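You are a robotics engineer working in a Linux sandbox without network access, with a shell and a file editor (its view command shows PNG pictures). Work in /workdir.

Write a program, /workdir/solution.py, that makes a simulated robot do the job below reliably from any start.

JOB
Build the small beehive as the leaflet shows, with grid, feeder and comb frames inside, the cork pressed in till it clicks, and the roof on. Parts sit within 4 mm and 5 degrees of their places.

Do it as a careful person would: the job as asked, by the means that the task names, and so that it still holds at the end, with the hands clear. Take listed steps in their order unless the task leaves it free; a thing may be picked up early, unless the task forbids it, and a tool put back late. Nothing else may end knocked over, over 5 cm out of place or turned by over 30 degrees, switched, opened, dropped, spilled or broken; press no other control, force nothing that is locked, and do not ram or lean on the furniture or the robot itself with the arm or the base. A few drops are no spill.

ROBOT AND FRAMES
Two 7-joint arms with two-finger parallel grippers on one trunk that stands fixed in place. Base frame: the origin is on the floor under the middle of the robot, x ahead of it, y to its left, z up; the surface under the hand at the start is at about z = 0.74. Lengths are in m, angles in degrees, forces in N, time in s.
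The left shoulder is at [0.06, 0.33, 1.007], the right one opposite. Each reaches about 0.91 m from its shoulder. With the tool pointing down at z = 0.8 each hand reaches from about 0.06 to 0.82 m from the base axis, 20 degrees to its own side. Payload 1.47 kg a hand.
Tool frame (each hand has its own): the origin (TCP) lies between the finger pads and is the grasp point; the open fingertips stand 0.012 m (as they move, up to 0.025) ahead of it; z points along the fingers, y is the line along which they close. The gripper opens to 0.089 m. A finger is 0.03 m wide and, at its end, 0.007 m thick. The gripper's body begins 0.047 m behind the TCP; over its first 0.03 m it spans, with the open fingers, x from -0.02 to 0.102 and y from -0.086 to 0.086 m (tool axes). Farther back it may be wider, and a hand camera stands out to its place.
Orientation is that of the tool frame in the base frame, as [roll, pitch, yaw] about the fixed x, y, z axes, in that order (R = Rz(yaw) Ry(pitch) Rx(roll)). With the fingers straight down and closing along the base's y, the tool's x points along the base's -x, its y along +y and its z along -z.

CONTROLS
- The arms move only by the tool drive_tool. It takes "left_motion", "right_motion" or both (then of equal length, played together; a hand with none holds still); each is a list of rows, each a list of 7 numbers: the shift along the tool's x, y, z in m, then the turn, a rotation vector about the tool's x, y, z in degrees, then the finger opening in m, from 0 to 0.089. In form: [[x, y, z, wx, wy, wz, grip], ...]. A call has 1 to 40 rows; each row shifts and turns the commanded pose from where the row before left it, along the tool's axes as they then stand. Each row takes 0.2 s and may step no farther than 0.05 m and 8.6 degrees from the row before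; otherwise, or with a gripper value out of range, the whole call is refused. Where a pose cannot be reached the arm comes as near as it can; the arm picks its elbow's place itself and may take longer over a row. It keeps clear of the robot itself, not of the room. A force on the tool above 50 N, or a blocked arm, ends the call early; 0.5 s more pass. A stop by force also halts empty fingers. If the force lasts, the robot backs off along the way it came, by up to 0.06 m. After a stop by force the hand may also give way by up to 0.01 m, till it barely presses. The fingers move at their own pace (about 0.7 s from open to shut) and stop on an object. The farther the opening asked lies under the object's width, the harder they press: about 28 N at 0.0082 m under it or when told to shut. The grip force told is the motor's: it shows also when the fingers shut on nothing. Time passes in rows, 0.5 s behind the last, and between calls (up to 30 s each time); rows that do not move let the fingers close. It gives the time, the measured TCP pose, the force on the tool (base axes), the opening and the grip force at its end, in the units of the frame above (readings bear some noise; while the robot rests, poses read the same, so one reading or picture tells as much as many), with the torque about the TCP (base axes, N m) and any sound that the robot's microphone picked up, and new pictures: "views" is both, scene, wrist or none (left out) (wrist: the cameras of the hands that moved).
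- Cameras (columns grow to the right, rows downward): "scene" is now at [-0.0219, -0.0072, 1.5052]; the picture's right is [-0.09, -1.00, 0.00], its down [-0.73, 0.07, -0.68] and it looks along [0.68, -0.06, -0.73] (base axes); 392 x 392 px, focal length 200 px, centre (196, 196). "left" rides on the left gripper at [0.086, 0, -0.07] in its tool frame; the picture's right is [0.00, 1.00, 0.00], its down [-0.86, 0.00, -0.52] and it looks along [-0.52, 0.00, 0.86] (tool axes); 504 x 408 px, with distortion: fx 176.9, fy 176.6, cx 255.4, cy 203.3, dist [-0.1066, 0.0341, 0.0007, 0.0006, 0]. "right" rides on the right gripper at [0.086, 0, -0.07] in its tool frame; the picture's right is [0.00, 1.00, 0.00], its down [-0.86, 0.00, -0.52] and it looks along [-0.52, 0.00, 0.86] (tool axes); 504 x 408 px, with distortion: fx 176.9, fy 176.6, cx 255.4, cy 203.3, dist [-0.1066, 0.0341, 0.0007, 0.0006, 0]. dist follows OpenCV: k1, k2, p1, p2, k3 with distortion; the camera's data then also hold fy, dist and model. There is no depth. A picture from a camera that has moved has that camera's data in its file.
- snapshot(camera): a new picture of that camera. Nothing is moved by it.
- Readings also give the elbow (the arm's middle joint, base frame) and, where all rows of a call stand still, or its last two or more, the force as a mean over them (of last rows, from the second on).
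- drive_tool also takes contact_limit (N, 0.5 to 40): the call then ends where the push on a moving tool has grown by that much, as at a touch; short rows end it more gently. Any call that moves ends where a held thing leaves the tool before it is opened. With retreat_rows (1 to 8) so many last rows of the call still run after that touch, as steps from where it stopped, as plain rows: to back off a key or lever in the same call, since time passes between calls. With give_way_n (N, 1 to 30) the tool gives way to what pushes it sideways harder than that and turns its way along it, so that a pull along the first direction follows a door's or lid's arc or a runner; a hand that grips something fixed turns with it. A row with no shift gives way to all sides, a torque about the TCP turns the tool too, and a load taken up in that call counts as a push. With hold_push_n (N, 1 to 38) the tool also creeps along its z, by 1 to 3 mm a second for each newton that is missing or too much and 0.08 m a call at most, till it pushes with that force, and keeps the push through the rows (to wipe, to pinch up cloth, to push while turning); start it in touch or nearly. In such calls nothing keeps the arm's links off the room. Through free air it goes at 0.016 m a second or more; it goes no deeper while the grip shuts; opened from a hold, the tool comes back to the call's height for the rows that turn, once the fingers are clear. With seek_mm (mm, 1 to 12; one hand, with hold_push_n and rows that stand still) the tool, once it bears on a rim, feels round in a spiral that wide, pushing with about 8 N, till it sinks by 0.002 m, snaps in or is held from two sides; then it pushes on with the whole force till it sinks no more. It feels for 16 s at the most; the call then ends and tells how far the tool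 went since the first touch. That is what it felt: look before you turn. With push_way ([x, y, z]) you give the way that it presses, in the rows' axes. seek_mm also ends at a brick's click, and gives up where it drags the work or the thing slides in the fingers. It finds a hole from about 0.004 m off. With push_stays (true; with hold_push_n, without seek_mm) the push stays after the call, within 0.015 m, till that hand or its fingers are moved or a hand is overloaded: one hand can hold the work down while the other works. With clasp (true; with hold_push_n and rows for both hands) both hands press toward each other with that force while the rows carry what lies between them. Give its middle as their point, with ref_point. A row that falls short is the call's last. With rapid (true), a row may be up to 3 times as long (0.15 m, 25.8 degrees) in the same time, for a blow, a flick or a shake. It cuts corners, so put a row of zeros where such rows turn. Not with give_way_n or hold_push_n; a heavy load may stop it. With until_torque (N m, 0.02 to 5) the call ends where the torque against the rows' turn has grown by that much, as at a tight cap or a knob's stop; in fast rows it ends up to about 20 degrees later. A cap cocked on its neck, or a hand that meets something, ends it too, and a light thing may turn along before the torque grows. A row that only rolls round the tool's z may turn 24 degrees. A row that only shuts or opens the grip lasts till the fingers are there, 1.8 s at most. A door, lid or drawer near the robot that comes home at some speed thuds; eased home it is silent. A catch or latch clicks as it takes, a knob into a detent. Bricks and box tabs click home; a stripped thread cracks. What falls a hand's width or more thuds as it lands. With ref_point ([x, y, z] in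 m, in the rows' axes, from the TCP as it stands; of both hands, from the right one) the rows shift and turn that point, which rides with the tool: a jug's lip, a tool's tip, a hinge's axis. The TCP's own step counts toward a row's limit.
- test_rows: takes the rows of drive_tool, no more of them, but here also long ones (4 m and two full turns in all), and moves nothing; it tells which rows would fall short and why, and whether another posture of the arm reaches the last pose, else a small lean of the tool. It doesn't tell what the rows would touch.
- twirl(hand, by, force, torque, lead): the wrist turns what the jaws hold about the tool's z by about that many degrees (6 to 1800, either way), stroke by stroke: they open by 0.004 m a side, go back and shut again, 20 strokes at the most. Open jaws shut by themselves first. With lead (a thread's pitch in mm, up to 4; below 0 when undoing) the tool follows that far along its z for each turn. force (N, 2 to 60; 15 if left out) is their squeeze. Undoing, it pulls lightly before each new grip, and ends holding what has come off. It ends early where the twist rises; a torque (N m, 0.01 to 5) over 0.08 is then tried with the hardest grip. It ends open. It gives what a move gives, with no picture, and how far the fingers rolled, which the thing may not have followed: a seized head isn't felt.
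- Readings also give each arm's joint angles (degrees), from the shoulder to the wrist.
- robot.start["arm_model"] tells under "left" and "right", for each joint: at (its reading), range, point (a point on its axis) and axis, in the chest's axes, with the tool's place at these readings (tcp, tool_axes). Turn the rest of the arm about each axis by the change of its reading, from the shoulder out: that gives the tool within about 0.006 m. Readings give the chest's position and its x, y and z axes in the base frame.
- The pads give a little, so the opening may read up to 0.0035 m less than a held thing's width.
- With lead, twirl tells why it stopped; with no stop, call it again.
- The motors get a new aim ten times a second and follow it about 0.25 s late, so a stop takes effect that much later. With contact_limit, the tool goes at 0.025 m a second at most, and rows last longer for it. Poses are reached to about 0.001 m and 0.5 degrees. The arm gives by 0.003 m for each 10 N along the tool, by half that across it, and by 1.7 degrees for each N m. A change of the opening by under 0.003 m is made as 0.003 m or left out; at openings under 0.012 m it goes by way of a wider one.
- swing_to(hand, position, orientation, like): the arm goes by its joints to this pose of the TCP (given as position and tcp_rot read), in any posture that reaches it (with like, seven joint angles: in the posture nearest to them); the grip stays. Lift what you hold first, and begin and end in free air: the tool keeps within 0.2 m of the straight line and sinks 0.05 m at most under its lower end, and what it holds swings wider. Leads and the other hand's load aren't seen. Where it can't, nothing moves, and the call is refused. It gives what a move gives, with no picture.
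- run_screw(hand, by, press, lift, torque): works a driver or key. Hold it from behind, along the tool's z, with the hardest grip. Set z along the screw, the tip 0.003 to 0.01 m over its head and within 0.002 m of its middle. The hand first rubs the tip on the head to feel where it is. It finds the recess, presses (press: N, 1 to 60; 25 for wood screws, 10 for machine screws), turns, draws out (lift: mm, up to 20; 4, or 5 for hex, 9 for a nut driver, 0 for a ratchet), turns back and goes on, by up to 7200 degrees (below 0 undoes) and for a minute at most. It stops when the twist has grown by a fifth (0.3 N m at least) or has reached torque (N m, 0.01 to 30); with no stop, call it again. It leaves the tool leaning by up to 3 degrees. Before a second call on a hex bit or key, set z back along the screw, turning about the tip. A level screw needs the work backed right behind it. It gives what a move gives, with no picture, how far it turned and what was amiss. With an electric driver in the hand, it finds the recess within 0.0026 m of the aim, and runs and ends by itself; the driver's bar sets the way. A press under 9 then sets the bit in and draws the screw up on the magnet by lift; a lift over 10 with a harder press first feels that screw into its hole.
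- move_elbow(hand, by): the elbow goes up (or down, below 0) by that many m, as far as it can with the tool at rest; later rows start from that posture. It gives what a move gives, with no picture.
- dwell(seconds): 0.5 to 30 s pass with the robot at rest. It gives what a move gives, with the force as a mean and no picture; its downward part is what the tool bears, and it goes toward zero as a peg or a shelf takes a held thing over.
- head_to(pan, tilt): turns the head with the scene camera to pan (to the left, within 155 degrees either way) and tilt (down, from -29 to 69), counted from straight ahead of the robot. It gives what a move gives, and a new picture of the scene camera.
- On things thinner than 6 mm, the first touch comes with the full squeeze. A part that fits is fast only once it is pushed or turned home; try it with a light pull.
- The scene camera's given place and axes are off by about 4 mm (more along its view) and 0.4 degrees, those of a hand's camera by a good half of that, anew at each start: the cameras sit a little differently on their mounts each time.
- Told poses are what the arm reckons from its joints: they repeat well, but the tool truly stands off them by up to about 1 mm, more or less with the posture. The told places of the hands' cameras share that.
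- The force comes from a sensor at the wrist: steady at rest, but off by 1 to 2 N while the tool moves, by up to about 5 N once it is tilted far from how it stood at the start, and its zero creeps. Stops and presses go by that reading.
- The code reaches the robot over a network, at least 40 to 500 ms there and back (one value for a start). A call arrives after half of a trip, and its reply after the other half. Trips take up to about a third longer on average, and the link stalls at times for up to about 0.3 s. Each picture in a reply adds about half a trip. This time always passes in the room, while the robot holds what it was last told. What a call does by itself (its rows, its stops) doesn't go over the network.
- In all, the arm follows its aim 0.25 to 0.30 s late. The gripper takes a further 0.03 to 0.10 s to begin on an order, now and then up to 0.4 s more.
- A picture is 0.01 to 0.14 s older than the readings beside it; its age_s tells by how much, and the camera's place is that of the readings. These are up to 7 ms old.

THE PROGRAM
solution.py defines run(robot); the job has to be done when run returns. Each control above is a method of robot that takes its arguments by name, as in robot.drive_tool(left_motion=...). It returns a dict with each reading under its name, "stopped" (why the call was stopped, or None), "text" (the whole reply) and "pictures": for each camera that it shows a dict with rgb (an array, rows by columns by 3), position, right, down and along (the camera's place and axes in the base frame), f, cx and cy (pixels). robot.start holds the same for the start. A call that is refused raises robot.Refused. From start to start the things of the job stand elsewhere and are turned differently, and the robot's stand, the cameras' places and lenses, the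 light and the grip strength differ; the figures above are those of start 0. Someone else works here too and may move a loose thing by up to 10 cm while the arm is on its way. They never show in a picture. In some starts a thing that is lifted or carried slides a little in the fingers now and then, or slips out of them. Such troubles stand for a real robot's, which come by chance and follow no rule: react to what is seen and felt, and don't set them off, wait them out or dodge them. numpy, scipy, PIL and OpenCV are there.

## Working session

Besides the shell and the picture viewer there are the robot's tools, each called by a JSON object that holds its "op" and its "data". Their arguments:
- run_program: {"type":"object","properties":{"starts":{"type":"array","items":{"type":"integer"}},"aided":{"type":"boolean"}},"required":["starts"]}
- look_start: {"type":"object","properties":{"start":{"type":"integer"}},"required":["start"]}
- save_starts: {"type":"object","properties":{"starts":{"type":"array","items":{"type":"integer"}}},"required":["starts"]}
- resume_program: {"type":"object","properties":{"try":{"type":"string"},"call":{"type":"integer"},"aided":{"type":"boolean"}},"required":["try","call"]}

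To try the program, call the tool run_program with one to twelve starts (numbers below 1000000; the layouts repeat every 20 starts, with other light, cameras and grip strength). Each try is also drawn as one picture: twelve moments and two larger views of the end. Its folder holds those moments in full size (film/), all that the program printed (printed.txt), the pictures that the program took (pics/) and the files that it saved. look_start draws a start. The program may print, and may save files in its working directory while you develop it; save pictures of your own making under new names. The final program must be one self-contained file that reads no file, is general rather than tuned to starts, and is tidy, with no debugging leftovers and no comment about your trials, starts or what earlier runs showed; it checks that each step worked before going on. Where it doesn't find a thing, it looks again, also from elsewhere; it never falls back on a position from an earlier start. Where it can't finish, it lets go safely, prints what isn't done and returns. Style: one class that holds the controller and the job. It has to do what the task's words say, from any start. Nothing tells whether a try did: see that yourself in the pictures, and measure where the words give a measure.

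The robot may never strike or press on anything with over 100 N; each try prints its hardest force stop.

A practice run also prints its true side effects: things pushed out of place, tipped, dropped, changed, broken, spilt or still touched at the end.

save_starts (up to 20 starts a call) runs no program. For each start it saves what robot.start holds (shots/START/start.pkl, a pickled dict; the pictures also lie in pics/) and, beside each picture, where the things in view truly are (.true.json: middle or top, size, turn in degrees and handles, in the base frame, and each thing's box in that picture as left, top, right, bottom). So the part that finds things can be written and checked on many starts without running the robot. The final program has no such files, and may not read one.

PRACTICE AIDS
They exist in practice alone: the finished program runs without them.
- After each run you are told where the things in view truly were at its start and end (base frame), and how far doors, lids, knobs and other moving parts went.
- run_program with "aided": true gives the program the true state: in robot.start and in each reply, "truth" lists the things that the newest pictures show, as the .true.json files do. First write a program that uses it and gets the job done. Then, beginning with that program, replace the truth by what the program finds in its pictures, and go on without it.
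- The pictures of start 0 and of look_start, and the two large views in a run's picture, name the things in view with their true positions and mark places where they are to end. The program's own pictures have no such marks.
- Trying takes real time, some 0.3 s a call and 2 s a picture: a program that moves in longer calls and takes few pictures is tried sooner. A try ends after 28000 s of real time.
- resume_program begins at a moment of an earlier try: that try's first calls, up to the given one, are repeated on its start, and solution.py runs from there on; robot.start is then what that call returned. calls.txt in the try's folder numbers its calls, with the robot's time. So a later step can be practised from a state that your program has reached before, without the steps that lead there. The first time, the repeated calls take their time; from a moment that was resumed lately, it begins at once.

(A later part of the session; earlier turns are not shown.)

```bash
cd /workdir && cat src/p1_geo.py src/p2_vision.py
```

```text
"""Builds the small beehive in the order of its leaflet.

Every thing is a set of boxes and cylinders.  Things are found by colour and outline, then
measured by fitting their edges to the pictures of the hand cameras, which are calibrated on the
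way.  Grips are planned against that model, with a hand-over where one hand cannot do the move.
Poses are 4 x 4 matrices in metres; the tables of shapes are in millimetres.
"""
import collections
import contextlib
import functools
import itertools

import cv2
import numpy as np
from scipy.spatial.distance import cdist
from scipy.spatial.transform import Rotation

MM = 0.001
TABLE = 0.74
HANDS = ("left", "right")
OTHER = {"left": "right", "right": "left"}
SIDE = {"left": 1, "right": -1}
WIDE_OPEN = 0.089


# ---------------------------------------------------------------------------------------- poses

def shift(x=0.0, y=0.0, z=0.0):
    pose = np.eye(4)
    pose[:3, 3] = x, y, z
    return pose


def turn(axis, degrees):
    pose = np.eye(4)
    pose[:3, :3] = Rotation.from_euler(axis, degrees, degrees=True).as_matrix()
    return pose


def spot(x, y, z, yaw=0):
    """A level pose given in millimetres and degrees."""
    return shift(x * MM, y * MM, z * MM) @ turn("z", yaw)


def nudge(step):
    """The pose for a shift (m) and a rotation vector (rad)."""
    pose = shift(*step[:3])
    pose[:3, :3] = cv2.Rodrigues(np.array(step[3:], float))[0]
    return pose


inverse = np.linalg.inv


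def apply(pose, points):
    return points @ pose[:3, :3].T + pose[:3, 3]


def length(vectors):
    return np.linalg.norm(vectors, axis=-1)


def unit(vectors):
    return vectors / (length(vectors)[..., None] + 1e-12)


def dot(first, second):
    return (first * second).sum(-1, keepdims=True)


def distance(first, second):
    return length(first[:3, 3] - second[:3, 3])


def angle_between(first, second):
    return np.degrees(Rotation.from_matrix(first[:3, :3].T @ second[:3, :3]).magnitude())


def pointing_down(x, y, z, yaw=0):
    """A tool pose with the fingers down; at yaw 0 the camera is on the robot's side."""
    return shift(x, y, z) @ turn("z", yaw) @ turn("y", 180)


def between(start, end, step):
    """Poses along the straight way to `end`, at most `step` and 6 degrees apart."""
    way = end[:3, 3] - start[:3, 3]
    rotation = Rotation.from_matrix(start[:3, :3].T @ end[:3, :3]).as_rotvec()
    count = int(max(length(way) / step, np.degrees(length(rotation)) / 6)) + 1
    return [shift(*way * share) @ start @ nudge([0, 0, 0, *rotation * share])
            for share in np.arange(1, count + 1) / count]


# --------------------------------------------------------------------------------------- shapes

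def box(material, *limits):
    return material, np.sort(np.reshape(limits, (3, 2))) * MM, False


def cylinder(material, x, radius, low, high):
    return material, np.array([[x - radius, x + radius], [-radius, radius], [low, high]]) * MM, True


def long_wall(material, inward, feet):
    teeth = ((-94.8, -77.7), (-58.7, -41.7), (-22.7, -5.7), (13.3, 94.8))
    return ([box(material, -94.8, 94.8, -4, 4, 12, 81)]
            + [box(material, *foot, -4, 4, 0, 12) for foot in feet]
            + [box(material, *tooth, -4, 4, 81, 90) for tooth in teeth]
            + [box("pine", x, x + 4, 4 * inward, 9 * inward, 16, 88) for x in (28.5, 39.5)])


SHAPES = {
    "hive": [box("pine", -115, 115, -75, 75, 3, 14.2), box("yellow", -80, 0, -105, -75, 3, 14)]
    + [box("pine", a * x0, a * x1, b * y0, b * y1, 14.2, 135) for a in (1, -1) for b in (1, -1)
       for x0, x1, y0, y1 in ((96.3, 115, 56.2, 75), (89.2, 96.3, 66.7, 75), (89.2, 97.5, 49.2, 57.4),
                              (106.8, 115, 49.2, 56.2))],
    "rack": [box("walnut", -149.5, 149.5, -164.5, 164.5, 0, 15),
             box("walnut", -114, -106, 86, 98, 15, 63)]
    + [box("walnut", x - half, x + half, y + s * slot, y + s * (slot + 5.3), 15, 26) for s in (1, -1)
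       for x, y, half, slot in ((40, 70, 83, 4.9), (40, 135, 83, 4.9), (74, 0, 55, 4.9),
                                (-74, 0, 55, 4.9), (-74, -66, 55, 3.9), (74, -66, 50, 5.4),
                                (74, -132, 50, 5.4), (-74, -132, 50, 5.4), (-110, 110, 23, 2.7))],
    "leaflet": [box("white", -210, 210, -3, 0, 3, 304)],
    "yellow wall": long_wall("yellow", 1, [(-94.8, -55), (-25, 94.8)])
    + [box("metal", -40 + s * x, -40 + s * 27.7, *y, 14, 39.5) for s in (1, -1)
       for x, y in ((23.8, (-9, -4)), (17.6, (-11, -9)))],
    "blue wall": long_wall("blue", -1, [(-94.8, 94.8)]),
    "white wall": [box("white", -55, 55, -4, 4, 0.5, 89.5)],
    "grid": [box("red", -57, 57, -3, 3, 0, 89)],
    "frame": [box("lath", -66, 66, -8, 8, 73, 82), box("comb", -50, 50, -3, 3, 6, 73),
              box("lath", -50, 50, -4.5, 4.5, 0, 6)]
    + [box("lath", s * 50, s * 56, -4.5, 4.5, 0, 73) for s in (1, -1)],
    "feeder": [box("white", -24.3, 24.3, -4, 4, 46, 83.8), box("white", -23, 23, -44, 44, 0, 3)]
    + [box("white", *limits, low, high) for s in (1, -1)
       for x, y, low, high in ((24.8, 45.4, 0.5, 12), (25.18, 45.78, 12, 24), (25.56, 46.16, 24, 36),
                               (25.94, 46.54, 36, 48), (26.32, 46.92, 48, 59.6))
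       for limits in (((x - 2) * s, x * s, 2 - y, y - 2), (2 - x, x - 2, (y - 2) * s, y * s))],
    "gate": [box("green", -22, 22, -1.5, 1.5, 0, 66), box("green", -9, 9, -22, -1.5, 48, 66)],
    "cover": [cylinder("walnut", 0, 11, 6, 24), box("ply", -106, 106, -48, 48, 0, 6),
              cylinder("table", 70, 11, 6, 6.1)]
    + [box("ply", -88, 88, s * 48, s * 66, 0, 6) for s in (1, -1)],
    "cork": [cylinder("cork", 0, 14, 7, 24), cylinder("cork", 0, 10, 0, 7)],
    "roof": [box("walnut", -55, 55, -9, 9, 48, 69), box("roofing", -124.6, 124.6, -84.7, 84.7, 0, 48)],
}

# Where the panels stand on the rack, and where each part belongs on the hive floor, step by step.
SLOTS = {"yellow wall": (40, 70), "blue wall": (40, 135), "white wall 1": (74, 0),
         "white wall 2": (-74, 0), "grid": (-74, -66), "frame 1": (74, -66),
         "frame 2": (74, -132), "frame 3": (-74, -132)}
PLACES = {"yellow wall": spot(0, -62, 15), "blue wall": spot(0, 62, 15),
          "white wall 1": spot(102, 0, 15, 90), "white wall 2": spot(-102, 0, 15, 90),
          "grid": spot(36, 0, 15, 90), "feeder": spot(69.5, 0, 15),
          "frame 1": spot(4, 0, 23, 90), "frame 2": spot(-32, 0, 23, 90),
          "frame 3": spot(-68, 0, 23, 90), "gate": spot(-40, -68.5, 15),
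          "cover": spot(0, 0, 105), "cork": spot(70, 0, 105), "roof": spot(0, 0, 95)}


def kind(name):
    return name.rstrip(" 123")


# The full rack is found by the upper parts of its coloured panels.
SHAPES["panels"] = [(material, np.array([limits[0] + x * MM, limits[1] + y * MM, [0.06, 0.102]]),
                     False)
                    for name, (x, y) in SLOTS.items()
                    for material, limits, _ in SHAPES[kind(name)][:1]
                    if material in ("blue", "yellow", "red")]


def contains(boxes, points):
    """For each point and each box, whether the point lies inside."""
    return ((points[:, None] > boxes[..., 0]) & (points[:, None] < boxes[..., 1])).all(2)


def corners(boxes):
    return boxes[:, np.arange(3), list(itertools.product((0, 1), repeat=3))]


def solid_edges(limits, is_round):
    """Rows of point, direction and the two outward normals along the edges of one solid."""
    axes, rows = np.eye(3), []
    if is_round:
        radius = np.ptp(limits[0]) / 2
        for angle, end in itertools.product(np.radians(np.arange(0, 360, 9)), (0, 1)):
            out = np.array([np.cos(angle), np.sin(angle), 0])
            point = np.append(limits[:2].mean(1), limits[2, end]) + radius * out
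            rows.append([point, np.cross(axes[2], out), out, axes[2] * (2 * end - 1)])
        return np.array(rows)
    for a, end_b, end_c in itertools.product(range(3), (0, 1), (0, 1)):
        b, c = (a + 1) % 3, (a + 2) % 3
        count = int(np.clip(np.ptp(limits[a]) / (2.5 * MM), 1, 32))
        for along in np.linspace(*limits[a], count + 2)[1:-1]:
            point = along * axes[a] + limits[b, end_b] * axes[b] + limits[c, end_c] * axes[c]
            rows.append([point, axes[a], axes[b] * (2 * end_b - 1), axes[c] * (2 * end_c - 1)])
    return np.array(rows)


def skin(boxes, count=256):
    """Points spread evenly over the outer faces: their places, normals, boxes and area each."""
    sizes = np.ptp(boxes, axis=2)
    areas = np.repeat(sizes.prod(1)[:, None] / sizes, 2).cumsum()
    draws = np.arange(1, count + 1)[:, None] * np.array([0.8567, 0.7339, 0.6287, 0.5386]) % 1
    owner, axis, end = np.unravel_index(np.searchsorted(areas, draws[:, 0] * areas[-1]),
                                        boxes.shape)
    points = boxes[owner, :, 0] + draws[:, 1:] * sizes[owner]
    points[np.arange(count), axis] = boxes[owner, axis, end]
    normals = np.eye(3)[axis] * (2 * end - 1)[:, None]
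    outer = ~contains(boxes, points + 0.05 * MM * normals).any(1)
    return points[outer], normals[outer], owner[outer], areas[-1] / count


@functools.lru_cache(None)
def model(name):
    """A thing's boxes, skin and sharp outer edges, in its own frame."""
    materials, boxes, rounds = (np.array(column) for column in zip(*SHAPES[kind(name)]))
    cores = boxes.copy()
    cores[rounds, :2] = boxes[rounds, :2] * 0.7 + boxes[rounds, :2].mean(2, keepdims=True) * 0.3
    edges = []
    for material, limits, is_round in zip(materials, boxes, rounds):
        rows = solid_edges(limits, is_round)
        points, first, second = rows[:, 0], rows[:, 2] * 0.4 * MM, rows[:, 3] * 0.4 * MM
        alike = cores[materials == material]
        edges.append(rows[~(contains(alike, points + first - second).any(1)
                            | contains(alike, points - first + second).any(1)
                            | contains(cores, points + first + second).any(1))])
    points = corners(boxes).reshape(-1, 3)
    return {"materials": materials, "boxes": boxes, "rounds": rounds, "cores": cores,
            "edges": np.vstack(edges), "edge materials": materials.repeat([*map(len, edges)]),
            "skin": skin((boxes + cores) / 2), "corners": points,
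            "middle": (points.min(0) + points.max(0)) / 2, "size": np.ptp(points, axis=0)}


def middle(name, pose):
    return apply(pose, model(name)["middle"])


def fingertip(opening):
    """How far the fingertips stand ahead of the TCP; they swing on links of 55 mm."""
    return np.sqrt(0.055 ** 2 - (opening / 2 - 0.009) ** 2) - 0.030


def pads(tool, opening):
    """A frame between the finger pads, with its z the way a part would slide under its weight."""
    slope = np.degrees(np.arctan2(tool[2, 0], tool[2, 2]))
    return tool @ shift(z=fingertip(opening) - 0.01) @ turn("y", slope)


def hand_boxes(opening):
    """Fingers, links, body, wrist and, last, the camera with its strut, in the tool frame."""
    pad, tip = opening / 2 / MM, fingertip(opening) / MM
    limits = [(-x, x, s * (pad + inner), s * (pad + outer), tip - back, tip - front)
              for x, inner, outer, front, back in ((15, 0, 7, 0, 9), (15, 0, 13, 9, 42),
                                                   (13, 2, 28, 42, 60), (13, 2, 50, 54, 95))
              for s in (1, -1)]
    limits += [(-23, 23, -53, 53, -60, -47), (-30, 30, -53, 53, -95, -60),
               (-38, 38, -53, 53, -175, -95), (-55, -30, -16, 16, -117, -77),
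               (-45, 45, -45, 45, -290, -175), (30, 80, -6, 6, -122, -85),
               (70, 108, -14, 14, -95, -60)]
    return np.sort(np.reshape(limits, (-1, 3, 2))) * MM


def gap(poses, boxes, other_pose, other_boxes):
    """For each pose of a body, how far it stays from another one (separating axes)."""
    poses = inverse(other_pose) @ np.reshape(poses, (-1, 4, 4))
    gaps = []
    for chunk in np.array_split(poses, len(poses) // 200 + 1):
        own = chunk[:, :3, :3].transpose(0, 2, 1)
        fixed = np.broadcast_to(np.eye(3), own.shape)
        crossed = np.cross(own[:, :, None], fixed[:, None]).reshape(-1, 9, 3) + 1e-9
        axes = np.concatenate([own, fixed, unit(crossed)], axis=1)
        local = axes @ chunk[:, :3, :3]
        first = local @ boxes.mean(2).T + axes @ chunk[:, :3, 3:]
        second = axes @ other_boxes.mean(2).T
        first_half = np.abs(local) @ np.ptp(boxes, axis=2).T / 2
        second_half = np.abs(axes) @ np.ptp(other_boxes, axis=2).T / 2
        apart = (np.abs(first[..., None] - second[:, :, None])
                 - first_half[..., None] - second_half[:, :, None])
        gaps.append(apart.max(1).min((1, 2)))
    return np.concatenate(gaps)


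def bounds(boxes):
    return np.stack([boxes[..., 0].min(0), boxes[..., 1].max(0)], axis=1)[None]


def clearance(poses, boxes, bodies):
    """For each pose of a body, its gap to the nearest of the (pose, boxes) in `bodies`."""
    poses = np.reshape(poses, (-1, 4, 4))
    least = np.ones(len(poses))
    for pose, others in bodies:
        gaps = gap(poses, bounds(boxes), pose, bounds(others))
        near = gaps < 0.06
        gaps[near] = gap(poses[near], boxes, pose, others)
        least = np.minimum(least, gaps)
    return least


def hidden(eye, points, bodies):
    """Which of the points have one of the bodies between them and the eye."""
    blocked = np.zeros(len(points), bool)
    for pose, boxes in bodies:
        origin = apply(inverse(pose), eye)
        rays = (points - eye) @ pose[:3, :3] + 1e-12
        hits = np.flatnonzero(~blocked)
        for limits in (bounds(boxes), boxes):
            cuts = (limits - origin[:, None]) / rays[hits, None, :, None]
            enter = np.minimum(cuts[..., 0], cuts[..., 1]).max(2)
            leave = np.maximum(cuts[..., 0], cuts[..., 1]).min(2)
            hits = hits[((enter < leave) & (enter < 1) & (leave > 0)).any(1)]
        blocked[hits] = True
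    return blocked


# --------------------------------------------------------------------------------------- vision

# Typical values and spreads of log(red / green), log(green / blue) and log(brightest channel).
COLOURS = {
    "blue": ((-0.38, -0.26, 4.6), (0.13, 0.13, 0.5)),
    "comb": ((0.42, 1.0, 4.8), (0.12, 0.25, 0.35)),
    "cork": ((0.3, 0.43, 5.0), (0.08, 0.09, 0.5)),
    "green": ((-0.65, 0.6, 4.8), (0.2, 0.2, 0.5)),
    "lath": ((0.1, 0.3, 5.35), (0.08, 0.12, 0.3)),
    "metal": ((0.2, 0.35, 4.3), (0.15, 0.25, 0.5)),
    "pine": ((0.15, 0.4, 5.2), (0.08, 0.13, 0.35)),
    "ply": ((0.25, 0.47, 5.25), (0.08, 0.08, 0.25)),
    "red": ((1.1, 0.29, 4.7), (0.3, 0.2, 0.55)),
    "roofing": ((-0.32, 0.53, 4.3), (0.09, 0.12, 0.5)),
    "walnut": ((0.3, 0.31, 4.4), (0.07, 0.09, 0.42)),
    "white": ((0.05, 0.13, 5.15), (0.08, 0.11, 0.33)),
    "yellow": ((0.2, 0.95, 5.2), (0.11, 0.22, 0.35)),
    "table": ((-0.04, 0.03, 4.05), (0.07, 0.07, 0.4)),
    "fingers": ((0.0, 0.08, 3.0), (0.1, 0.1, 0.4)),
    "plaster": ((-0.04, 0.2, 4.6), (0.05, 0.06, 0.35)),
    "tiles": ((0.52, 0.36, 4.4), (0.08, 0.08, 0.5)),
}
WIDE_SPAN = 10

< truncated lines 337-386 >
...."""
    edges = model(name)["edges"]
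    points = apply(poses[name], edges[:, 0] + 0.3 * MM * (edges[:, 2] + edges[:, 3]))
    towards = unit(apply(inverse(poses[name]), view["pose"][:3, 3]) - edges[:, :1])
    facing = np.flatnonzero(((towards * edges[:, 2:]).sum(2) > 0.12).any(1))
    return facing[visible(view, points[facing], poses)]


def colour_steps(view, name, pose, shown, span):
    """Seeks steps in colour across a thing's edges, up to `span` pixels away.

    Gives the edge points, how their pixels move across the edge as they move and, for every half
    pixel, the exact distance and the weight of a step there.  A step counts less where edges
    crowd, and where the thing's faces beside it are not of their colour.
    """
    edges = model(name)["edges"][shown] @ pose[:3, :3].T
    points = edges[:, 0] + pose[:3, 3]
    pixels = project(view, points)
    motion = (project(view, points[:, None] + 1e-5 * np.eye(3)) - pixels[:, None]) / 1e-5
    along = unit(np.einsum("ni,nij->nj", edges[:, 1], motion))
    across = along[:, ::-1] * [1, -1]
    slopes = np.einsum("nij,nj->ni", motion, across)
    offsets = np.arange(-span - 1, span + 1.1, 0.5)
    lines = pixels[:, None] + offsets[:, None] * across[:, None]
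    profile = sum(sample(view["image"], lines + side * along[:, None]) for side in (-1, 0, 1)) / 3
    steps = length(profile[:, 2:] - profile[:, :-2])
    before, step, after = steps[:, :-2], steps[:, 1:-1], steps[:, 2:]
    refined = np.clip((before - after) / np.minimum(before - 2 * step + after, -1e-6) / 4, -0.5, 0.5)
    outward = 1.5 * across * np.sign(dot(slopes, edges[:, 2] + edges[:, 3]))
    inner, outer = (lookup(view["likeness"], layers(model(name)["edge materials"][shown])[:, None],
                           lines[:, 2:-2] + side * outward[:, None]) > -0.9 for side in (-1, 1))
    on_outline = (dot((view["pose"][:3, 3] - points)[:, None], edges[:, 2:]) < 0).any(1)
    suits = inner & (outer | on_outline)
    crowd = np.exp(-cdist(pixels, pixels, "sqeuclidean").clip(0, 200) / 8).sum(1, keepdims=True)
    weights = np.clip((step - 6) / 24, 0, 1) * (step > before) * (step >= after)
    return points, slopes, offsets[2:-2] + refined, weights * np.where(suits, 2, 0.7) / crowd


def levers(frame, points, slopes):
    """How the pixels move for shifts along and turns about the axes of a frame."""
    return np.hstack([slopes @ frame[:3, :3],
                      np.cross(points - frame[:3, 3], slopes) @ frame[:3, :3]])


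def best_leap(rows, weights, state, group):
    """The state that brings most edges onto steps, from many random moves of one group."""
    random, centre = np.random.default_rng(len(rows)), weights.shape[1] // 2
    states = np.tile(state, (120, 1))
    states[1:, 6 * group:6 * group + 6] += random.normal(size=(119, 6)) * random.gamma(2, 0.6, (119, 1))
    apart = np.subtract.outer(*[np.arange(weights.shape[1]) / 2] * 2)
    trust = weights.max(1) + 1e-3
    solver = np.linalg.solve(rows.T * trust @ rows + np.eye(len(state)), rows.T * trust)

    def at_edges(table):
        moves = np.rint(2 * (states - state) @ rows.T).astype(int)
        return table[np.arange(len(rows)), np.clip(centre + moves, 0, 2 * centre)]

    for blur in (2, 1.2, 0.7):
        near = np.exp(-(apart / blur) ** 2 / 2)
        pull = weights @ (near * apart) / (weights @ near + 0.1 * trust[:, None])
        for _ in range(4):
            states = (states @ rows.T + at_edges(pull)) @ solver.T
    return states[np.argmax(at_edges(weights @ near).sum(1) - 4 * np.log1p(states ** 2).sum(1))]


def fit_edges(views, poses, loose, spans):
    """Moves things and views until the things' edges lie on those in the views.

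    `loose` lists (members, frame, spread): names of things and numbers of views that move as
    one, and how far they may be off along and about the axes of that frame, or else each of its
    own.  Each span is one round; wide ones look for the best match.  Returns the new views and
    poses, and each group's move.
    """
    names = [name for name in poses if any(name in group[0] for group in loose)]
    spreads = np.concatenate([group[2] for group in loose])
    state, shown = np.zeros(len(spreads)), {}

    def moved():
        now = {**poses, **{number: view["pose"] for number, view in enumerate(views)}}
        moves = [nudge(step) for step in (state * spreads).reshape(-1, 6)]
        for (members, frame, _), move in zip(loose, moves):
            for member in members:
                about = now[member] if frame is None else frame
                now[member] = about @ move @ inverse(about) @ now[member]
        return [{**view, "pose": now.pop(number)} for number, view in enumerate(views)], now, moves

    for round_number, span in enumerate(spans):
        (posed, now, _), found = moved(), []
        for (number, view), name in itertools.product(enumerate(posed), names):
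            if round_number % 3 == 0 or spans[round_number - 1] >= WIDE_SPAN:
                shown[number, name] = visible_edges(view, name, now)
            if len(shown[number, name]):
                points, slopes, *steps = colour_steps(view, name, now[name], shown[number, name], span)
                rows = np.zeros((len(points), len(loose), 6))
                for group, (members, frame, _) in enumerate(loose):
                    sign = (name in members) - (number in members)
                    if sign:
                        rows[:, group] = sign * levers(view["pose"] if frame is None else frame,
                                                       points, slopes)
                found.append((rows.reshape(len(points), -1) * spreads, *steps))
        if not found:
            break
        rows, misses, weights = (np.vstack(column) for column in zip(*found))
        if span >= WIDE_SPAN:
            state = best_leap(rows, weights, state, 0)
            continue
        best = np.arange(len(rows)), (weights * np.exp(-(misses / span) ** 2)).argmax(1)
        wanted = misses[best] + rows @ state
        for scale in (span / 2, span / 3, span / 5, span / 5):
            weighted = rows.T * weights[best] / (1 + ((wanted - rows @ state) / scale) ** 2)
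            state = np.linalg.solve(weighted @ rows + np.eye(len(state)), weighted @ wanted)
    return moved()


def spread(shifts, turns):
    """How far a pose may be off, from millimetres and degrees."""
    return np.append(np.broadcast_to(shifts, 3) * MM, np.radians(np.broadcast_to(turns, 3)))


def likeness(image):
    """For each material and pixel, from -1 to 1, how well the colour suits the material."""
    logs = np.log(np.maximum(image, 0) + 12)
    features = [logs[..., 0] - logs[..., 1], logs[..., 1] - logs[..., 2], logs.max(2)]
    misfit = np.array([sum(((feature - mean) / width) ** 2 / 2 + float(np.log(width / 0.15))
                           for feature, mean, width in zip(features, *colour))
                       for colour in COLOURS.values()])
    return np.clip(1.5 - (misfit - np.minimum(misfit.min(0), 6)) / 1.5, -1, 1).astype(np.float16)


def layers(materials):
    return np.array([list(COLOURS).index(material) for material in materials])


def lookup(table, layer, pixels):
    """The entries of a stack of pictures at the nearest pixels."""
    pixels = np.clip(pixels + 0.5, 0, np.array(table.shape[:0:-1]) - 1).astype(int)
    return table[layer, pixels[..., 1], pixels[..., 0]]


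def outline(view, pose, boxes):
    """The pixels that a body covers."""
    mask = np.zeros(view["image"].shape[:2], np.uint8)
    points = corners(boxes)
    points = ((points[:, :, None] + points[:, None]) / 2).reshape(len(boxes), -1, 3)
    for pixels in np.clip(project(view, apply(pose, points)), -9000, 9000):
        if in_picture(view, pixels, -40).any():
            cv2.fillConvexPoly(mask, cv2.convexHull(np.round(pixels).astype(np.int32)), 1)
    return cv2.dilate(mask, np.ones((3, 3))) > 0


def evidence(view, known):
    """The likeness, less what the hands hide and what the known things explain."""
    like = view["likeness"]
    explained = np.zeros(like.shape[1:], bool)
    for name, pose in known.items():
        layer = layers(model(name)["materials"])
        for index in set(layer):
            explained |= outline(view, pose, model(name)["boxes"][layer == index]) & (
                (like[index] > -0.5) | (name == "leaflet"))
    gain = np.where(explained, np.minimum(like, 0) / 4, like)
    for body in view["hands"]:
        gain[:, outline(view, *body)] = 0
    gain[:, [0, -1]] = gain[:, :, [0, -1]] = 0
    return gain


def colour_scores(views, gains, name, poses, count=None):
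    """For each pose, the area (m^2) over which the thing would show in its own colours."""
    points, normals, owner, area = model(name)["skin"]
    layer = layers(model(name)["materials"])[owner[:count]]
    turned = poses[:, :3, :3].transpose(0, 2, 1)
    points, normals = points[:count] @ turned + poses[:, None, :3, 3], normals[:count] @ turned
    scores = np.zeros(len(poses))
    for view, gain in zip(views, gains):
        facing = np.maximum((unit(view["pose"][:3, 3] - points) * normals).sum(2), 0)
        scores += (facing * lookup(gain, layer, project(view, points))).sum(1)
    return scores * area


def agreement(views, name, poses):
    """From 0 to 1, how well the views bear out a thing's pose; None if they hardly show it."""
    found = expected = 0.0
    colours = []
    points, normals, owner, _ = model(name)["skin"]
    points = apply(poses[name], points + 0.3 * MM * normals)
    layer = layers(model(name)["materials"])[owner]
    for view in views:
        edges = visible_edges(view, name, poses)
        if len(edges):
            _, _, misses, weights = colour_steps(view, name, poses[name], edges, 1)
            found += ((np.abs(misses) < 1.1) & (weights > 0.03)).any(1).sum()
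            expected += len(edges)
        facing = (unit(view["pose"][:3, 3] - points) * (normals @ poses[name][:3, :3].T)).sum(1)
        shown = (facing > 0.2) & visible(view, points, poses)
        colours.extend(lookup(view["likeness"], layer, project(view, points))[shown] > -0.9)
    if expected < 15 or len(colours) < 3:
        return None
    return found / expected * np.clip(np.mean(colours) / 0.7, 0.5, 1)


def scatter(name, poses, count, shifts, degrees, upright, random):
    """`count` poses about each of the given ones, the first unchanged, none under the table."""
    steps = random.normal(size=(len(poses), count, 6)) * np.repeat([shifts, np.radians(degrees)], 3)
    steps[:, 0] = 0
    steps = steps.reshape(-1, 6) * ([1, 1, 0, 0, 0, 1] if upright else 1)
    poses, centre = np.repeat(poses, count, axis=0), model(name)["middle"]
    middles = poses[:, :3, :3] @ centre + poses[:, :3, 3] + steps[:, :3]
    poses[:, :3, :3] = Rotation.from_rotvec(steps[:, 3:]).as_matrix() @ poses[:, :3, :3]
    poses[:, :3, 3] = middles - poses[:, :3, :3] @ centre
    if not upright:
        lowest = (poses[:, 2, :3] @ model(name)["corners"].T).min(1)
        poses[:, 2, 3] = np.maximum(poses[:, 2, 3], TABLE - lowest)
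    return poses


def table_places(views, gains, step):
    """A grid of points over as much of the table as the views show."""
    grid = np.stack(np.meshgrid(np.arange(0.18, 1.1, step), np.arange(-0.8, 0.8, step), [TABLE]),
                    axis=-1)[:, :, 0]
    votes = sum(sample(gain[layers(["table"])[0]].astype(np.float32), project(view, grid))
                for view, gain in zip(views, gains))
    bare = cv2.morphologyEx(np.uint8(votes > 0.5), cv2.MORPH_OPEN,
                            np.ones((int(0.05 / step) | 1,) * 2))
    if bare.any():
        cv2.fillConvexPoly(bare, cv2.convexHull(cv2.findNonZero(bare)), 1)
    return grid[bare > 0]


def likely_spots(views, gains, name, upright, random):
    """The few places on the table with most of a thing's colours about them."""
    size = np.sort(model(name)["size"])[1]
    places = table_places(views, gains, np.clip(size / 4, 0.008, 0.025))
    poses = np.tile(turn("x", -30 if name == "leaflet" else 0), (len(places), 1, 1))
    poses[:, :3, 3] = places
    if not upright:
        poses = np.vstack([shift(z=height) @ poses for height in (0, 0.05, 0.1)])
    tries = int(np.clip(size / 0.012, 1, 16))
    tried = scatter(name, poses, tries, 0, 180, upright, random)
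    scores = np.concatenate([colour_scores(views, gains, name, chunk, 32)
                             for chunk in np.array_split(tried, len(tried) // 4000 + 1)])
    scores = scores.reshape(-1, tries).mean(1)
    for _ in range(6):
        best = poses[scores.argmax()]
        yield best
        scores[length(poses[:, :2, 3] - best[:2, 3]) < max(0.7 * size, 0.05)] = -1


def search(views, name, known, upright, near=None):
    """Finds a thing on the table, or about the pose `near`.  Gives its agreement and pose."""
    random = np.random.default_rng(len(views))
    known = {other: pose for other, pose in known.items() if other != name}
    gains = [evidence(view, known) for view in views]
    size = np.sort(model(name)["size"])[1]
    lenient = [np.maximum(gain, -0.1) for gain in gains]
    freedom = spread((5, 5, 0), (0, 0, 5)) if upright else spread(5, 10)
    centre = shift(*model(name)["skin"][0].mean(0))
    flips = [np.eye(4)] + [centre @ turn(axis, 180) @ inverse(centre)
                           for axis in ("" if name == "leaflet" else "z" if upright else "xyz")]

    def climb(poses, count, scales):
        for scale in scales:
            tried = scatter(name, poses, count, scale * size / 5, scale * 20, upright, random)
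            scores = (colour_scores(views, lenient, name, tried, 96) if scale > 0.5
                      else colour_scores(views, gains, name, tried)).reshape(-1, count)
            poses = tried.reshape(-1, count, 4, 4)[np.arange(len(scores)), scores.argmax(1)]
        return poses[np.argsort(-scores.max(1))]

    best = 0.0, 0.0, None
    for start in likely_spots(views, lenient, name, upright, random) if near is None else [near]:
        poses = scatter(name, start[None], 1500, size / 4, 180, upright, random)
        poses = poses[np.argsort(-colour_scores(views, lenient, name, poses, 96))]
        poses = climb(poses[:6 if upright else 16], 24, (1, 1, 0.7, 0.5, 0.3))
        poses = climb(np.array([poses[0] @ flip for flip in flips] + list(poses[1:len(flips)])),
                      24, (0.4, 0.3, 0.2, 0.15, 0.1, 0.05))
        for pose in poses:
            _, fitted, _ = fit_edges(views, {**known, name: pose},
                                     [([name], shift(*middle(name, pose)), freedom)], (5, 3, 2))
            score = agreement(views, name, fitted) or 0.0
            area = colour_scores(views, gains, name, fitted[name][None])[0]
            if (score ** 3 * area > best[0]
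                    and clearance(fitted[name], model(name)["cores"], opaque(known))[0] > -4 * MM):
                best = score ** 3 * area, score, fitted[name]
        if best[1] > 0.65:
            break
    return best[1:]
```

```bash
cd /workdir && sed -n 22,78p src/p2_vision.py; cat src/p3_plan.py
```

```text
}
WIDE_SPAN = 10


def make_view(camera, picture, hands):
    """A picture with its lens, its told camera pose and the hands that may hide things in it."""
    left, _, right = np.linalg.svd(
        np.column_stack([picture["right"], picture["down"], picture["along"]]))
    told = shift(*picture["position"])
    told[:3, :3] = left @ right
    image = cv2.GaussianBlur(np.asarray(picture["rgb"], np.float32), (0, 0), 0.6)
    return {"camera": camera, "pose": told, "hands": hands, "image": image,
            "likeness": likeness(image),
            "focal": np.array([picture["f"], picture.get("fy", picture["f"])]),
            "centre": np.array([picture["cx"], picture["cy"]]) - 0.5,
            "distortion": picture.get("dist", np.zeros(5))}


def project(view, points):
    """Pixels of points in the base frame; what lies behind the camera falls far outside."""
    local = (points - view["pose"][:3, 3]) @ view["pose"][:3, :3]
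    depth = np.maximum(local[..., 2], 0.002)
    x, y = local[..., 0] / depth, local[..., 1] / depth
    k1, k2, p1, p2, k3 = view["distortion"]
    square = np.minimum(x * x + y * y, 4.0)
    radial = 1 + square * (k1 + square * (k2 + square * k3))
    radial += 2 * (p1 * np.clip(y, -2, 2) + p2 * np.clip(x, -2, 2))
    return (np.stack([x * radial + p2 * square, y * radial + p1 * square], axis=-1)
            * view["focal"] + view["centre"])


def in_picture(view, pixels, border=5):
    return ((pixels > border) & (pixels < np.array(view["image"].shape[1::-1]) - border)).all(-1)


def sample(image, pixels):
    flat = pixels.reshape(len(pixels), -1, 2).astype(np.float32)
    values = cv2.remap(image, flat, None, cv2.INTER_CUBIC, borderMode=cv2.BORDER_REPLICATE)
    return values.reshape(pixels.shape[:-1] + image.shape[2:])


def opaque(poses):
    return [(pose, model(name)["cores"]) for name, pose in poses.items()]


def visible(view, points, poses):
    shown = in_picture(view, project(view, points))
    shown[shown] = ~hidden(view["pose"][:3, 3], points[shown], opaque(poses) + view["hands"])
    return shown


def visible_edges(view, name, poses):
    """The numbers of a thing's edge points that this view should show."""
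    edges = model(name)["edges"]
    points = apply(poses[name], edges[:, 0] + 0.3 * MM * (edges[:, 2] + edges[:, 3]))
    towards = unit(apply(inverse(poses[name]), view["pose"][:3, 3]) - edges[:, :1])
    facing = np.flatnonzero(((towards * edges[:, 2:]).sum(2) > 0.12).any(1))
# ------------------------------------------------------------------------------------- planning

UPPER_ARM, FOREARM, WRIST_OFFSET, WRIST_TO_TCP = 0.2977, 0.3512, 0.076, 0.247
UP = np.array([0.0, 0.0, 1.0])
REACH_MARGIN = 0.006
CRUISE = 1.06
DRAW = shift(x=-0.04)
CAMERA = shift(0.086, 0, -0.07) @ turn("y", -31.1)
TABLE_TOP = shift(z=TABLE), np.array([[[0.0, 1.3], [-1.0, 1.0], [-0.1, 0.0]]])

# Where each part may be held: the middle of the grip, the way the fingers close (degrees about
# the part's z, from its y), the width there and how far the fingertips go past that middle.
HOLDS = {
    "yellow wall": [((x, 0, 72), 0, 8, 18) for x in (-70, -45, -20, 0, 65)],
    "blue wall": [((x, 0, 72), 0, 8, 18) for x in (-70, -45, -20, 0, 65)],
    "white wall": [((x, 0, 72), 0, 8, 18) for x in (-36, -18, 0, 18, 36)],
    "grid": [((x, 0, 72), 0, 6, 18) for x in (-36, -18, 0, 18, 36)],
    "frame": [((x, 0, 78), 0, 16, 24) for x in (-44, -22, 0, 22, 44)],
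    "feeder": [((0, 0, 70), 0, 8, depth) for depth in (18, 6)],
    "gate": [((0, y, 57), 90, 18, depth) for y, depth in ((-15, 8), (-19, 7), (-22, 5))]
    + [((0, 0, z), 90, 44, depth) for z in (24, 33, 42, 49, 55) for depth in (3, 5, 8)]
    + [((x, 0, z), 0, 3, 9) for x in (-12, 12) for z in (14, 28)],
    "cover": [((0, 0, 16), way, 22, depth) for way in (0, 90) for depth in (7.5, 4)],
    "cork": [((0, 0, 17), way, 28, depth) for way in range(0, 180, 30) for depth in (6.5, 2)],
    "roof": [((0, 0, 60), 0, 20, depth) for depth in (9.5, 5)],
    "hive": [((x, y, 124), 0, 26, 10) for x in (-102, 102) for y in (-62, 62)],
    "rack": [((-110, 92, 52), 0, 12, 12)],
}
# The turns about its upright axis that leave a part as it is.
TWINS = {"white wall": (0, 180), "grid": (0, 180), "frame": (0, 180), "feeder": (0, 180),
         "roof": (0, 180), "cork": range(0, 360, 60)}
# How high over its place a part meets each narrow opening on its way down.
ENTRIES = {"yellow wall": [120], "blue wall": [120], "white wall": [120], "grid": [90],
           "feeder": [90], "frame": [82, 8], "gate": [40], "cover": [30], "cork": [8],
           "roof": [40]}

Grip = collections.namedtuple("Grip", "hand pose width lean")
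Plan = collections.namedtuple("Plan", "cost grips place")


def shoulder(hand):
    return np.array([0.06, 0.33 * SIDE[hand], 1.007])


def angle_about(axis, first, second):
    return np.arctan2(dot(np.cross(first, second), axis), dot(first, second))


def posture(hand, tools):
    """The elbow-up arm for each tool pose: joint angles, reach to spare, elbow and wrist."""
    axis = tools[..., :3, 2]
    hub = forearm = tools[..., :3, 3] - WRIST_TO_TCP * axis - shoulder(hand)
    for _ in range(3):
        hinge = unit(np.cross(forearm, axis))
        wrist = hub - WRIST_OFFSET * np.cross(axis, hinge)
        span, ahead = length(wrist)[..., None], unit(wrist * [1, 1, 0])
        upper, lower = (np.arccos(wrist[..., 2:] / span) + sign * np.arccos(
            np.clip((near ** 2 + span ** 2 - far ** 2) / (2 * near * span), -1, 1))
            for sign, near, far in ((-1, UPPER_ARM, FOREARM), (1, FOREARM, UPPER_ARM)))
        elbow = UPPER_ARM * (ahead * np.sin(upper) + UP * np.cos(upper))
        upper, lower = upper - np.radians(10.16), lower + np.radians(12.75)
        forearm = ahead * np.sin(lower) + UP * np.cos(lower)
    joints = np.concatenate([
        angle_about(UP, np.array([1, 0, 0]), ahead), upper, 0 * upper, lower - upper,
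        angle_about(forearm, np.cross(UP, ahead), hinge), angle_about(hinge, forearm, axis),
        angle_about(axis, np.cross(axis, hinge), tools[..., :3, 0])], axis=-1)
    joints[..., ::2] *= -SIDE[hand]
    return {"joints": np.degrees(joints), "spare": UPPER_ARM + FOREARM - span[..., 0],
            "elbow": elbow + shoulder(hand), "wrist": wrist + shoulder(hand)}


def strain(hand, tools, margin=REACH_MARGIN):
    """How awkward each tool pose is for the arm; infinite where it is out of reach."""
    arm = posture(hand, tools)
    _, _, _, elbow, twist, bend, roll = np.abs(np.moveaxis(arm["joints"], -1, 0))
    cost = ((np.maximum(0.05 - arm["spare"], 0) / 0.04) ** 2 + np.maximum(roll - 150, 0) / 25
            + np.maximum(30 - bend, 0) / 20)
    possible = ((arm["spare"] > margin) & (elbow < 170) & (twist < 130) & (bend > 10)
                & (bend < 150) & (roll < 173))
    return np.where(possible, cost, np.inf)


def tilt(poses):
    """The angle of each tool pose from straight down, in degrees."""
    return np.degrees(np.arccos(np.clip(-poses[..., 2, 2], -1, 1)))


def within_reach(hand, tools):
    """The tool poses, drawn in toward the shoulder where the arm is too short for them."""
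    tools = tools.copy()
    for _ in range(4):
        arm = posture(hand, tools)
        outward = unit((arm["wrist"] - shoulder(hand)) * [1, 1, 0])
        tools[..., :3, 3] -= outward * np.maximum(REACH_MARGIN - arm["spare"], 0)[..., None]
    return tools


def climb(hand, tools, count=10):
    """The way from each tool pose up to cruising height."""
    rise = np.maximum(CRUISE - tools[..., 2, 3], 0)
    poses = np.repeat(tools[None], count + 1, axis=0)
    poses[..., 2, 3] += np.multiply.outer(np.linspace(0, 1, count + 1) ** 1.3, rise)
    poses[1:] = within_reach(hand, poses[1:])
    return poses


def parking(hand, roll):
    """A tool pose out at the hand's own side, with the last joint near `roll`."""
    return pointing_down(0.3, 0.52 * SIDE[hand], CRUISE, (38 + np.clip(roll, -140, 140)) * SIDE[hand])


def above(name, place, height):
    """A part's pose on its way down; the gate runs its foot along the wall to find its guides."""
    lean = (name == "gate") * np.clip((height / MM - 14) / 22, 0, 1)
    return place @ shift(y=1.8 * MM * lean ** 2, z=height) @ turn("x", 4 * lean)


def hover(name, place):
    """Where a part waits over its place, touching nothing."""
    return above(name, place @ spot(0, -10 * (name == "gate"), 0), (ENTRIES[kind(name)][0] + 8) * MM)


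@functools.lru_cache(None)
def grip_choices(name):
    """Tool poses in a part's frame that hold it, with their widths and costs."""
    poses, widths, costs = [], [], []
    for point, way, width, depth in HOLDS[name]:
        tools = np.array([spot(*point, way + flip) @ turn("y", angle)
                          @ shift(z=depth * MM - fingertip(width * MM))
                          for flip in (0, 180) for angle in np.arange(0, 360, 7.5)])
        tools = tools[gap(tools, hand_boxes((width + 3) * MM), np.eye(4),
                          model(name)["cores"]) > 1 * MM]
        poses.extend(tools)
        widths.extend([width * MM] * len(tools))
        costs.extend([(point[0] / 60) ** 2 - depth / 20] * len(tools))
    return np.array(poses), np.array(widths), np.array(costs) - min(costs)


def access(hand, name, choices, bodies, pose, start, lean=0):
    """For each grip, the cost of holding a part at `pose`, of moving it straight between there
    and `start`, and of climbing from `start`."""
    grips, widths, costs = choices
    tools, starts = (at @ grips @ turn("x", lean) for at in (pose, start))
    costs = costs + (tilt(tools) / 30) ** 2 + abs(lean) + np.maximum(strain(hand, tools),
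                                                                     strain(hand, starts))
    costs[tilt(tools) > 62] = np.inf
    for width in set(widths[costs < np.inf]):
        chosen = (costs < np.inf) & (widths == width)
        way = climb(hand, starts[chosen], 6)
        hand_room = clearance(np.concatenate([tools[None, chosen], way[:4]]),
                              hand_boxes(width + 6 * MM), bodies + [TABLE_TOP])
        hand_room = hand_room.reshape(5, -1).min(0)
        part_room = clearance(way[1:5] @ inverse(grips[chosen]), model(name)["cores"], bodies)
        costs[chosen] += np.where((hand_room > 1 * MM) & (part_room.reshape(4, -1).min(0) > 0),
                                  np.maximum(1 - hand_room / (8 * MM), 0), np.inf)
    return costs


def plan_move(name, poses, place, held=None):
    """The easiest way to bring a part to `place` on the hive, from where it lies or from the grip
    `held`: one grip, or two with a hand-over between them, which another may have to follow."""
    bodies = opaque({other: pose for other, pose in poses.items() if other != name})
    choices = grip_choices(kind(name))
    if held:
        choices = [np.concatenate([column, [own]])
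                   for column, own in zip(choices, (held.pose, held.width, 0))]
    grips, widths, weakness = choices
    fresh = np.where(np.arange(len(grips)) < len(grips) - bool(held), 0, np.inf)
    leans, picks, puts = (0, 3, -3), {}, {}
    places = [place @ turn("z", twin) for twin in TWINS.get(kind(name), [0])]
    for hand in HANDS:
        if held:
            picks[hand] = np.where((fresh > 0) & (hand == held.hand), 0, np.inf)[None]
        else:
            picks[hand] = np.array([access(hand, name, choices, bodies, poses[name],
                                           shift(z=0.015) @ poses[name], lean) for lean in leans])
        puts[hand] = np.array([access(hand, name, choices, bodies, poses["hive"] @ twin,
                                      poses["hive"] @ hover(name, twin)) for twin in places])

    def plan(cost, *legs):
        lean = leans[picks[legs[0][0]][:, legs[0][1]].argmin()]
        return Plan(cost, [Grip(hand, grips[index], widths[index], 0 if leg else lean)
                           for leg, (hand, index) in enumerate(legs)],
                    places[puts[legs[-1][0]][:, legs[-1][1]].argmin()])

    best = Plan(np.inf, [], place)
    for hand in HANDS:
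        costs = picks[hand].min(0) + puts[hand].min(0)
        if costs.min() < best.cost:
            best = plan(costs.min(), (hand, costs.argmin()))
    apart = np.degrees(np.arccos(np.clip(grips[:, :3, 2] @ grips[:, :3, 2].T, -1, 1)))
    for and_back, hand in itertools.product((False, True), HANDS):
        onward = 12 + weakness + puts[hand].min() if and_back else 5 + puts[OTHER[hand]].min(0)
        costs = picks[hand].min(0)[:, None] + onward + fresh
        costs[(apart < 30) | (apart > 150)] = np.inf
        for first, second in zip(*np.unravel_index(np.argsort(costs, None)[:3000], costs.shape)):
            if costs[first, second] >= best.cost:
                break
            room = gap(grips[first], hand_boxes(widths[first] + 0.012),
                       grips[second], hand_boxes(widths[second] + 0.012))[0]
            if room > 3 * MM:
                best = plan(costs[first, second], (hand, first), (OTHER[hand], second))
    return best


def post_grip(name, poses):
    """The easiest grip on a post of the hive floor or the rack; None if there is none."""
    grips, widths, _ = grip_choices(name)
    tools = poses[name] @ grips
    room = clearance(tools, hand_boxes(widths[0] + 0.01), opaque(poses))
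    costs = np.array([np.where(room > 2 * MM, strain(hand, tools) + (tilt(tools) / 30) ** 2, np.inf)
                      for hand in HANDS])
    side, index = np.unravel_index(costs.argmin(), costs.shape)
    return Grip(HANDS[side], grips[index], widths[index], 0) if costs.min() < np.inf else None


def meeting(giver, taker):
    """Where a part is held for a hand-over: each hand points in and down from its own side."""
    axes = {grip.hand: grip.pose[:3, 2] for grip in (giver, taker)}
    left, up = unit(axes["right"] - axes["left"]), -unit(axes["right"] + axes["left"])
    pose = shift(0.42, 0, CRUISE - 0.01)
    pose[:3, :3] = [np.cross(left, up), left, up]
    return pose @ shift(*-giver.pose[:3, 3])


def arm_gap(hand, tools, other_tool):
    """For each tool pose, how far the middle line of that arm stays from the other arm's."""
    def line(side, poses):
        arm, shares = posture(side, poses), np.linspace(0, 1, 6)[:, None, None]
        return np.concatenate([arm["wrist"] + shares * (end - arm["wrist"]) for end in (
            arm["elbow"], (poses @ shift(z=-0.08))[:, :3, 3])])

    return length(line(hand, tools)[:, None] - line(OTHER[hand], other_tool[None])).min((0, 1))


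def viewpoints(hand, name, poses, other_tool, other_opening):
    """Free tool poses from which a hand's camera sees most of a thing, the best first."""
    tools = np.array([shift(*middle(name, poses[name])) @ turn("z", bearing)
                      @ turn("y", 180 - slope) @ shift(z=-away) @ turn("z", roll)
                      @ inverse(CAMERA) for bearing in range(0, 360, 20) for slope in (40, 55, 70)
                      for away in (0.2, 0.25, 0.31) for roll in (0, 40, -40, 80, -80)])
    costs = strain(hand, tools) + (tilt(tools) / 70) ** 2
    tools, costs = tools[costs < 1.5], costs[costs < 1.5]
    other = [(other_tool, hand_boxes(other_opening))]
    way = climb(hand, tools, 2)
    room = clearance(way, hand_boxes(WIDE_OPEN), opaque(poses) + other + [TABLE_TOP])
    free = room.reshape(3, -1).min(0) > 0.035
    for drop in (-0.05, 0, 0.06, 0.12):
        lowered = shift(z=-drop) @ other_tool
        free &= np.minimum(arm_gap(hand, tools, lowered), arm_gap(hand, way[-1], other_tool)) > 0.18
        free &= clearance(tools, hand_boxes(WIDE_OPEN), [(lowered, other[0][1])]) > 0.035
    points, normals, _, _ = model(name)["skin"]
    points, normals = apply(poses[name], points + MM * normals), normals @ poses[name][:3, :3].T
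    first_sight = unit((other_tool @ CAMERA)[:3, 3] - points.mean(0))
    merits = []
    for tool in tools[free]:
        eye = (tool @ CAMERA)[:3, 3]
        facing = np.maximum(dot(unit(eye - points), normals)[:, 0], 0) / length(eye - points)
        shown = ~hidden(eye, points, opaque(poses) + other + [(tool, hand_boxes(WIDE_OPEN)[:-2])])
        merits.append(facing[shown].sum() * length(np.cross(unit(eye - points.mean(0)), first_sight)))
    return tools[free][np.argsort(-np.array(merits) / (1 + costs[free]))]
```

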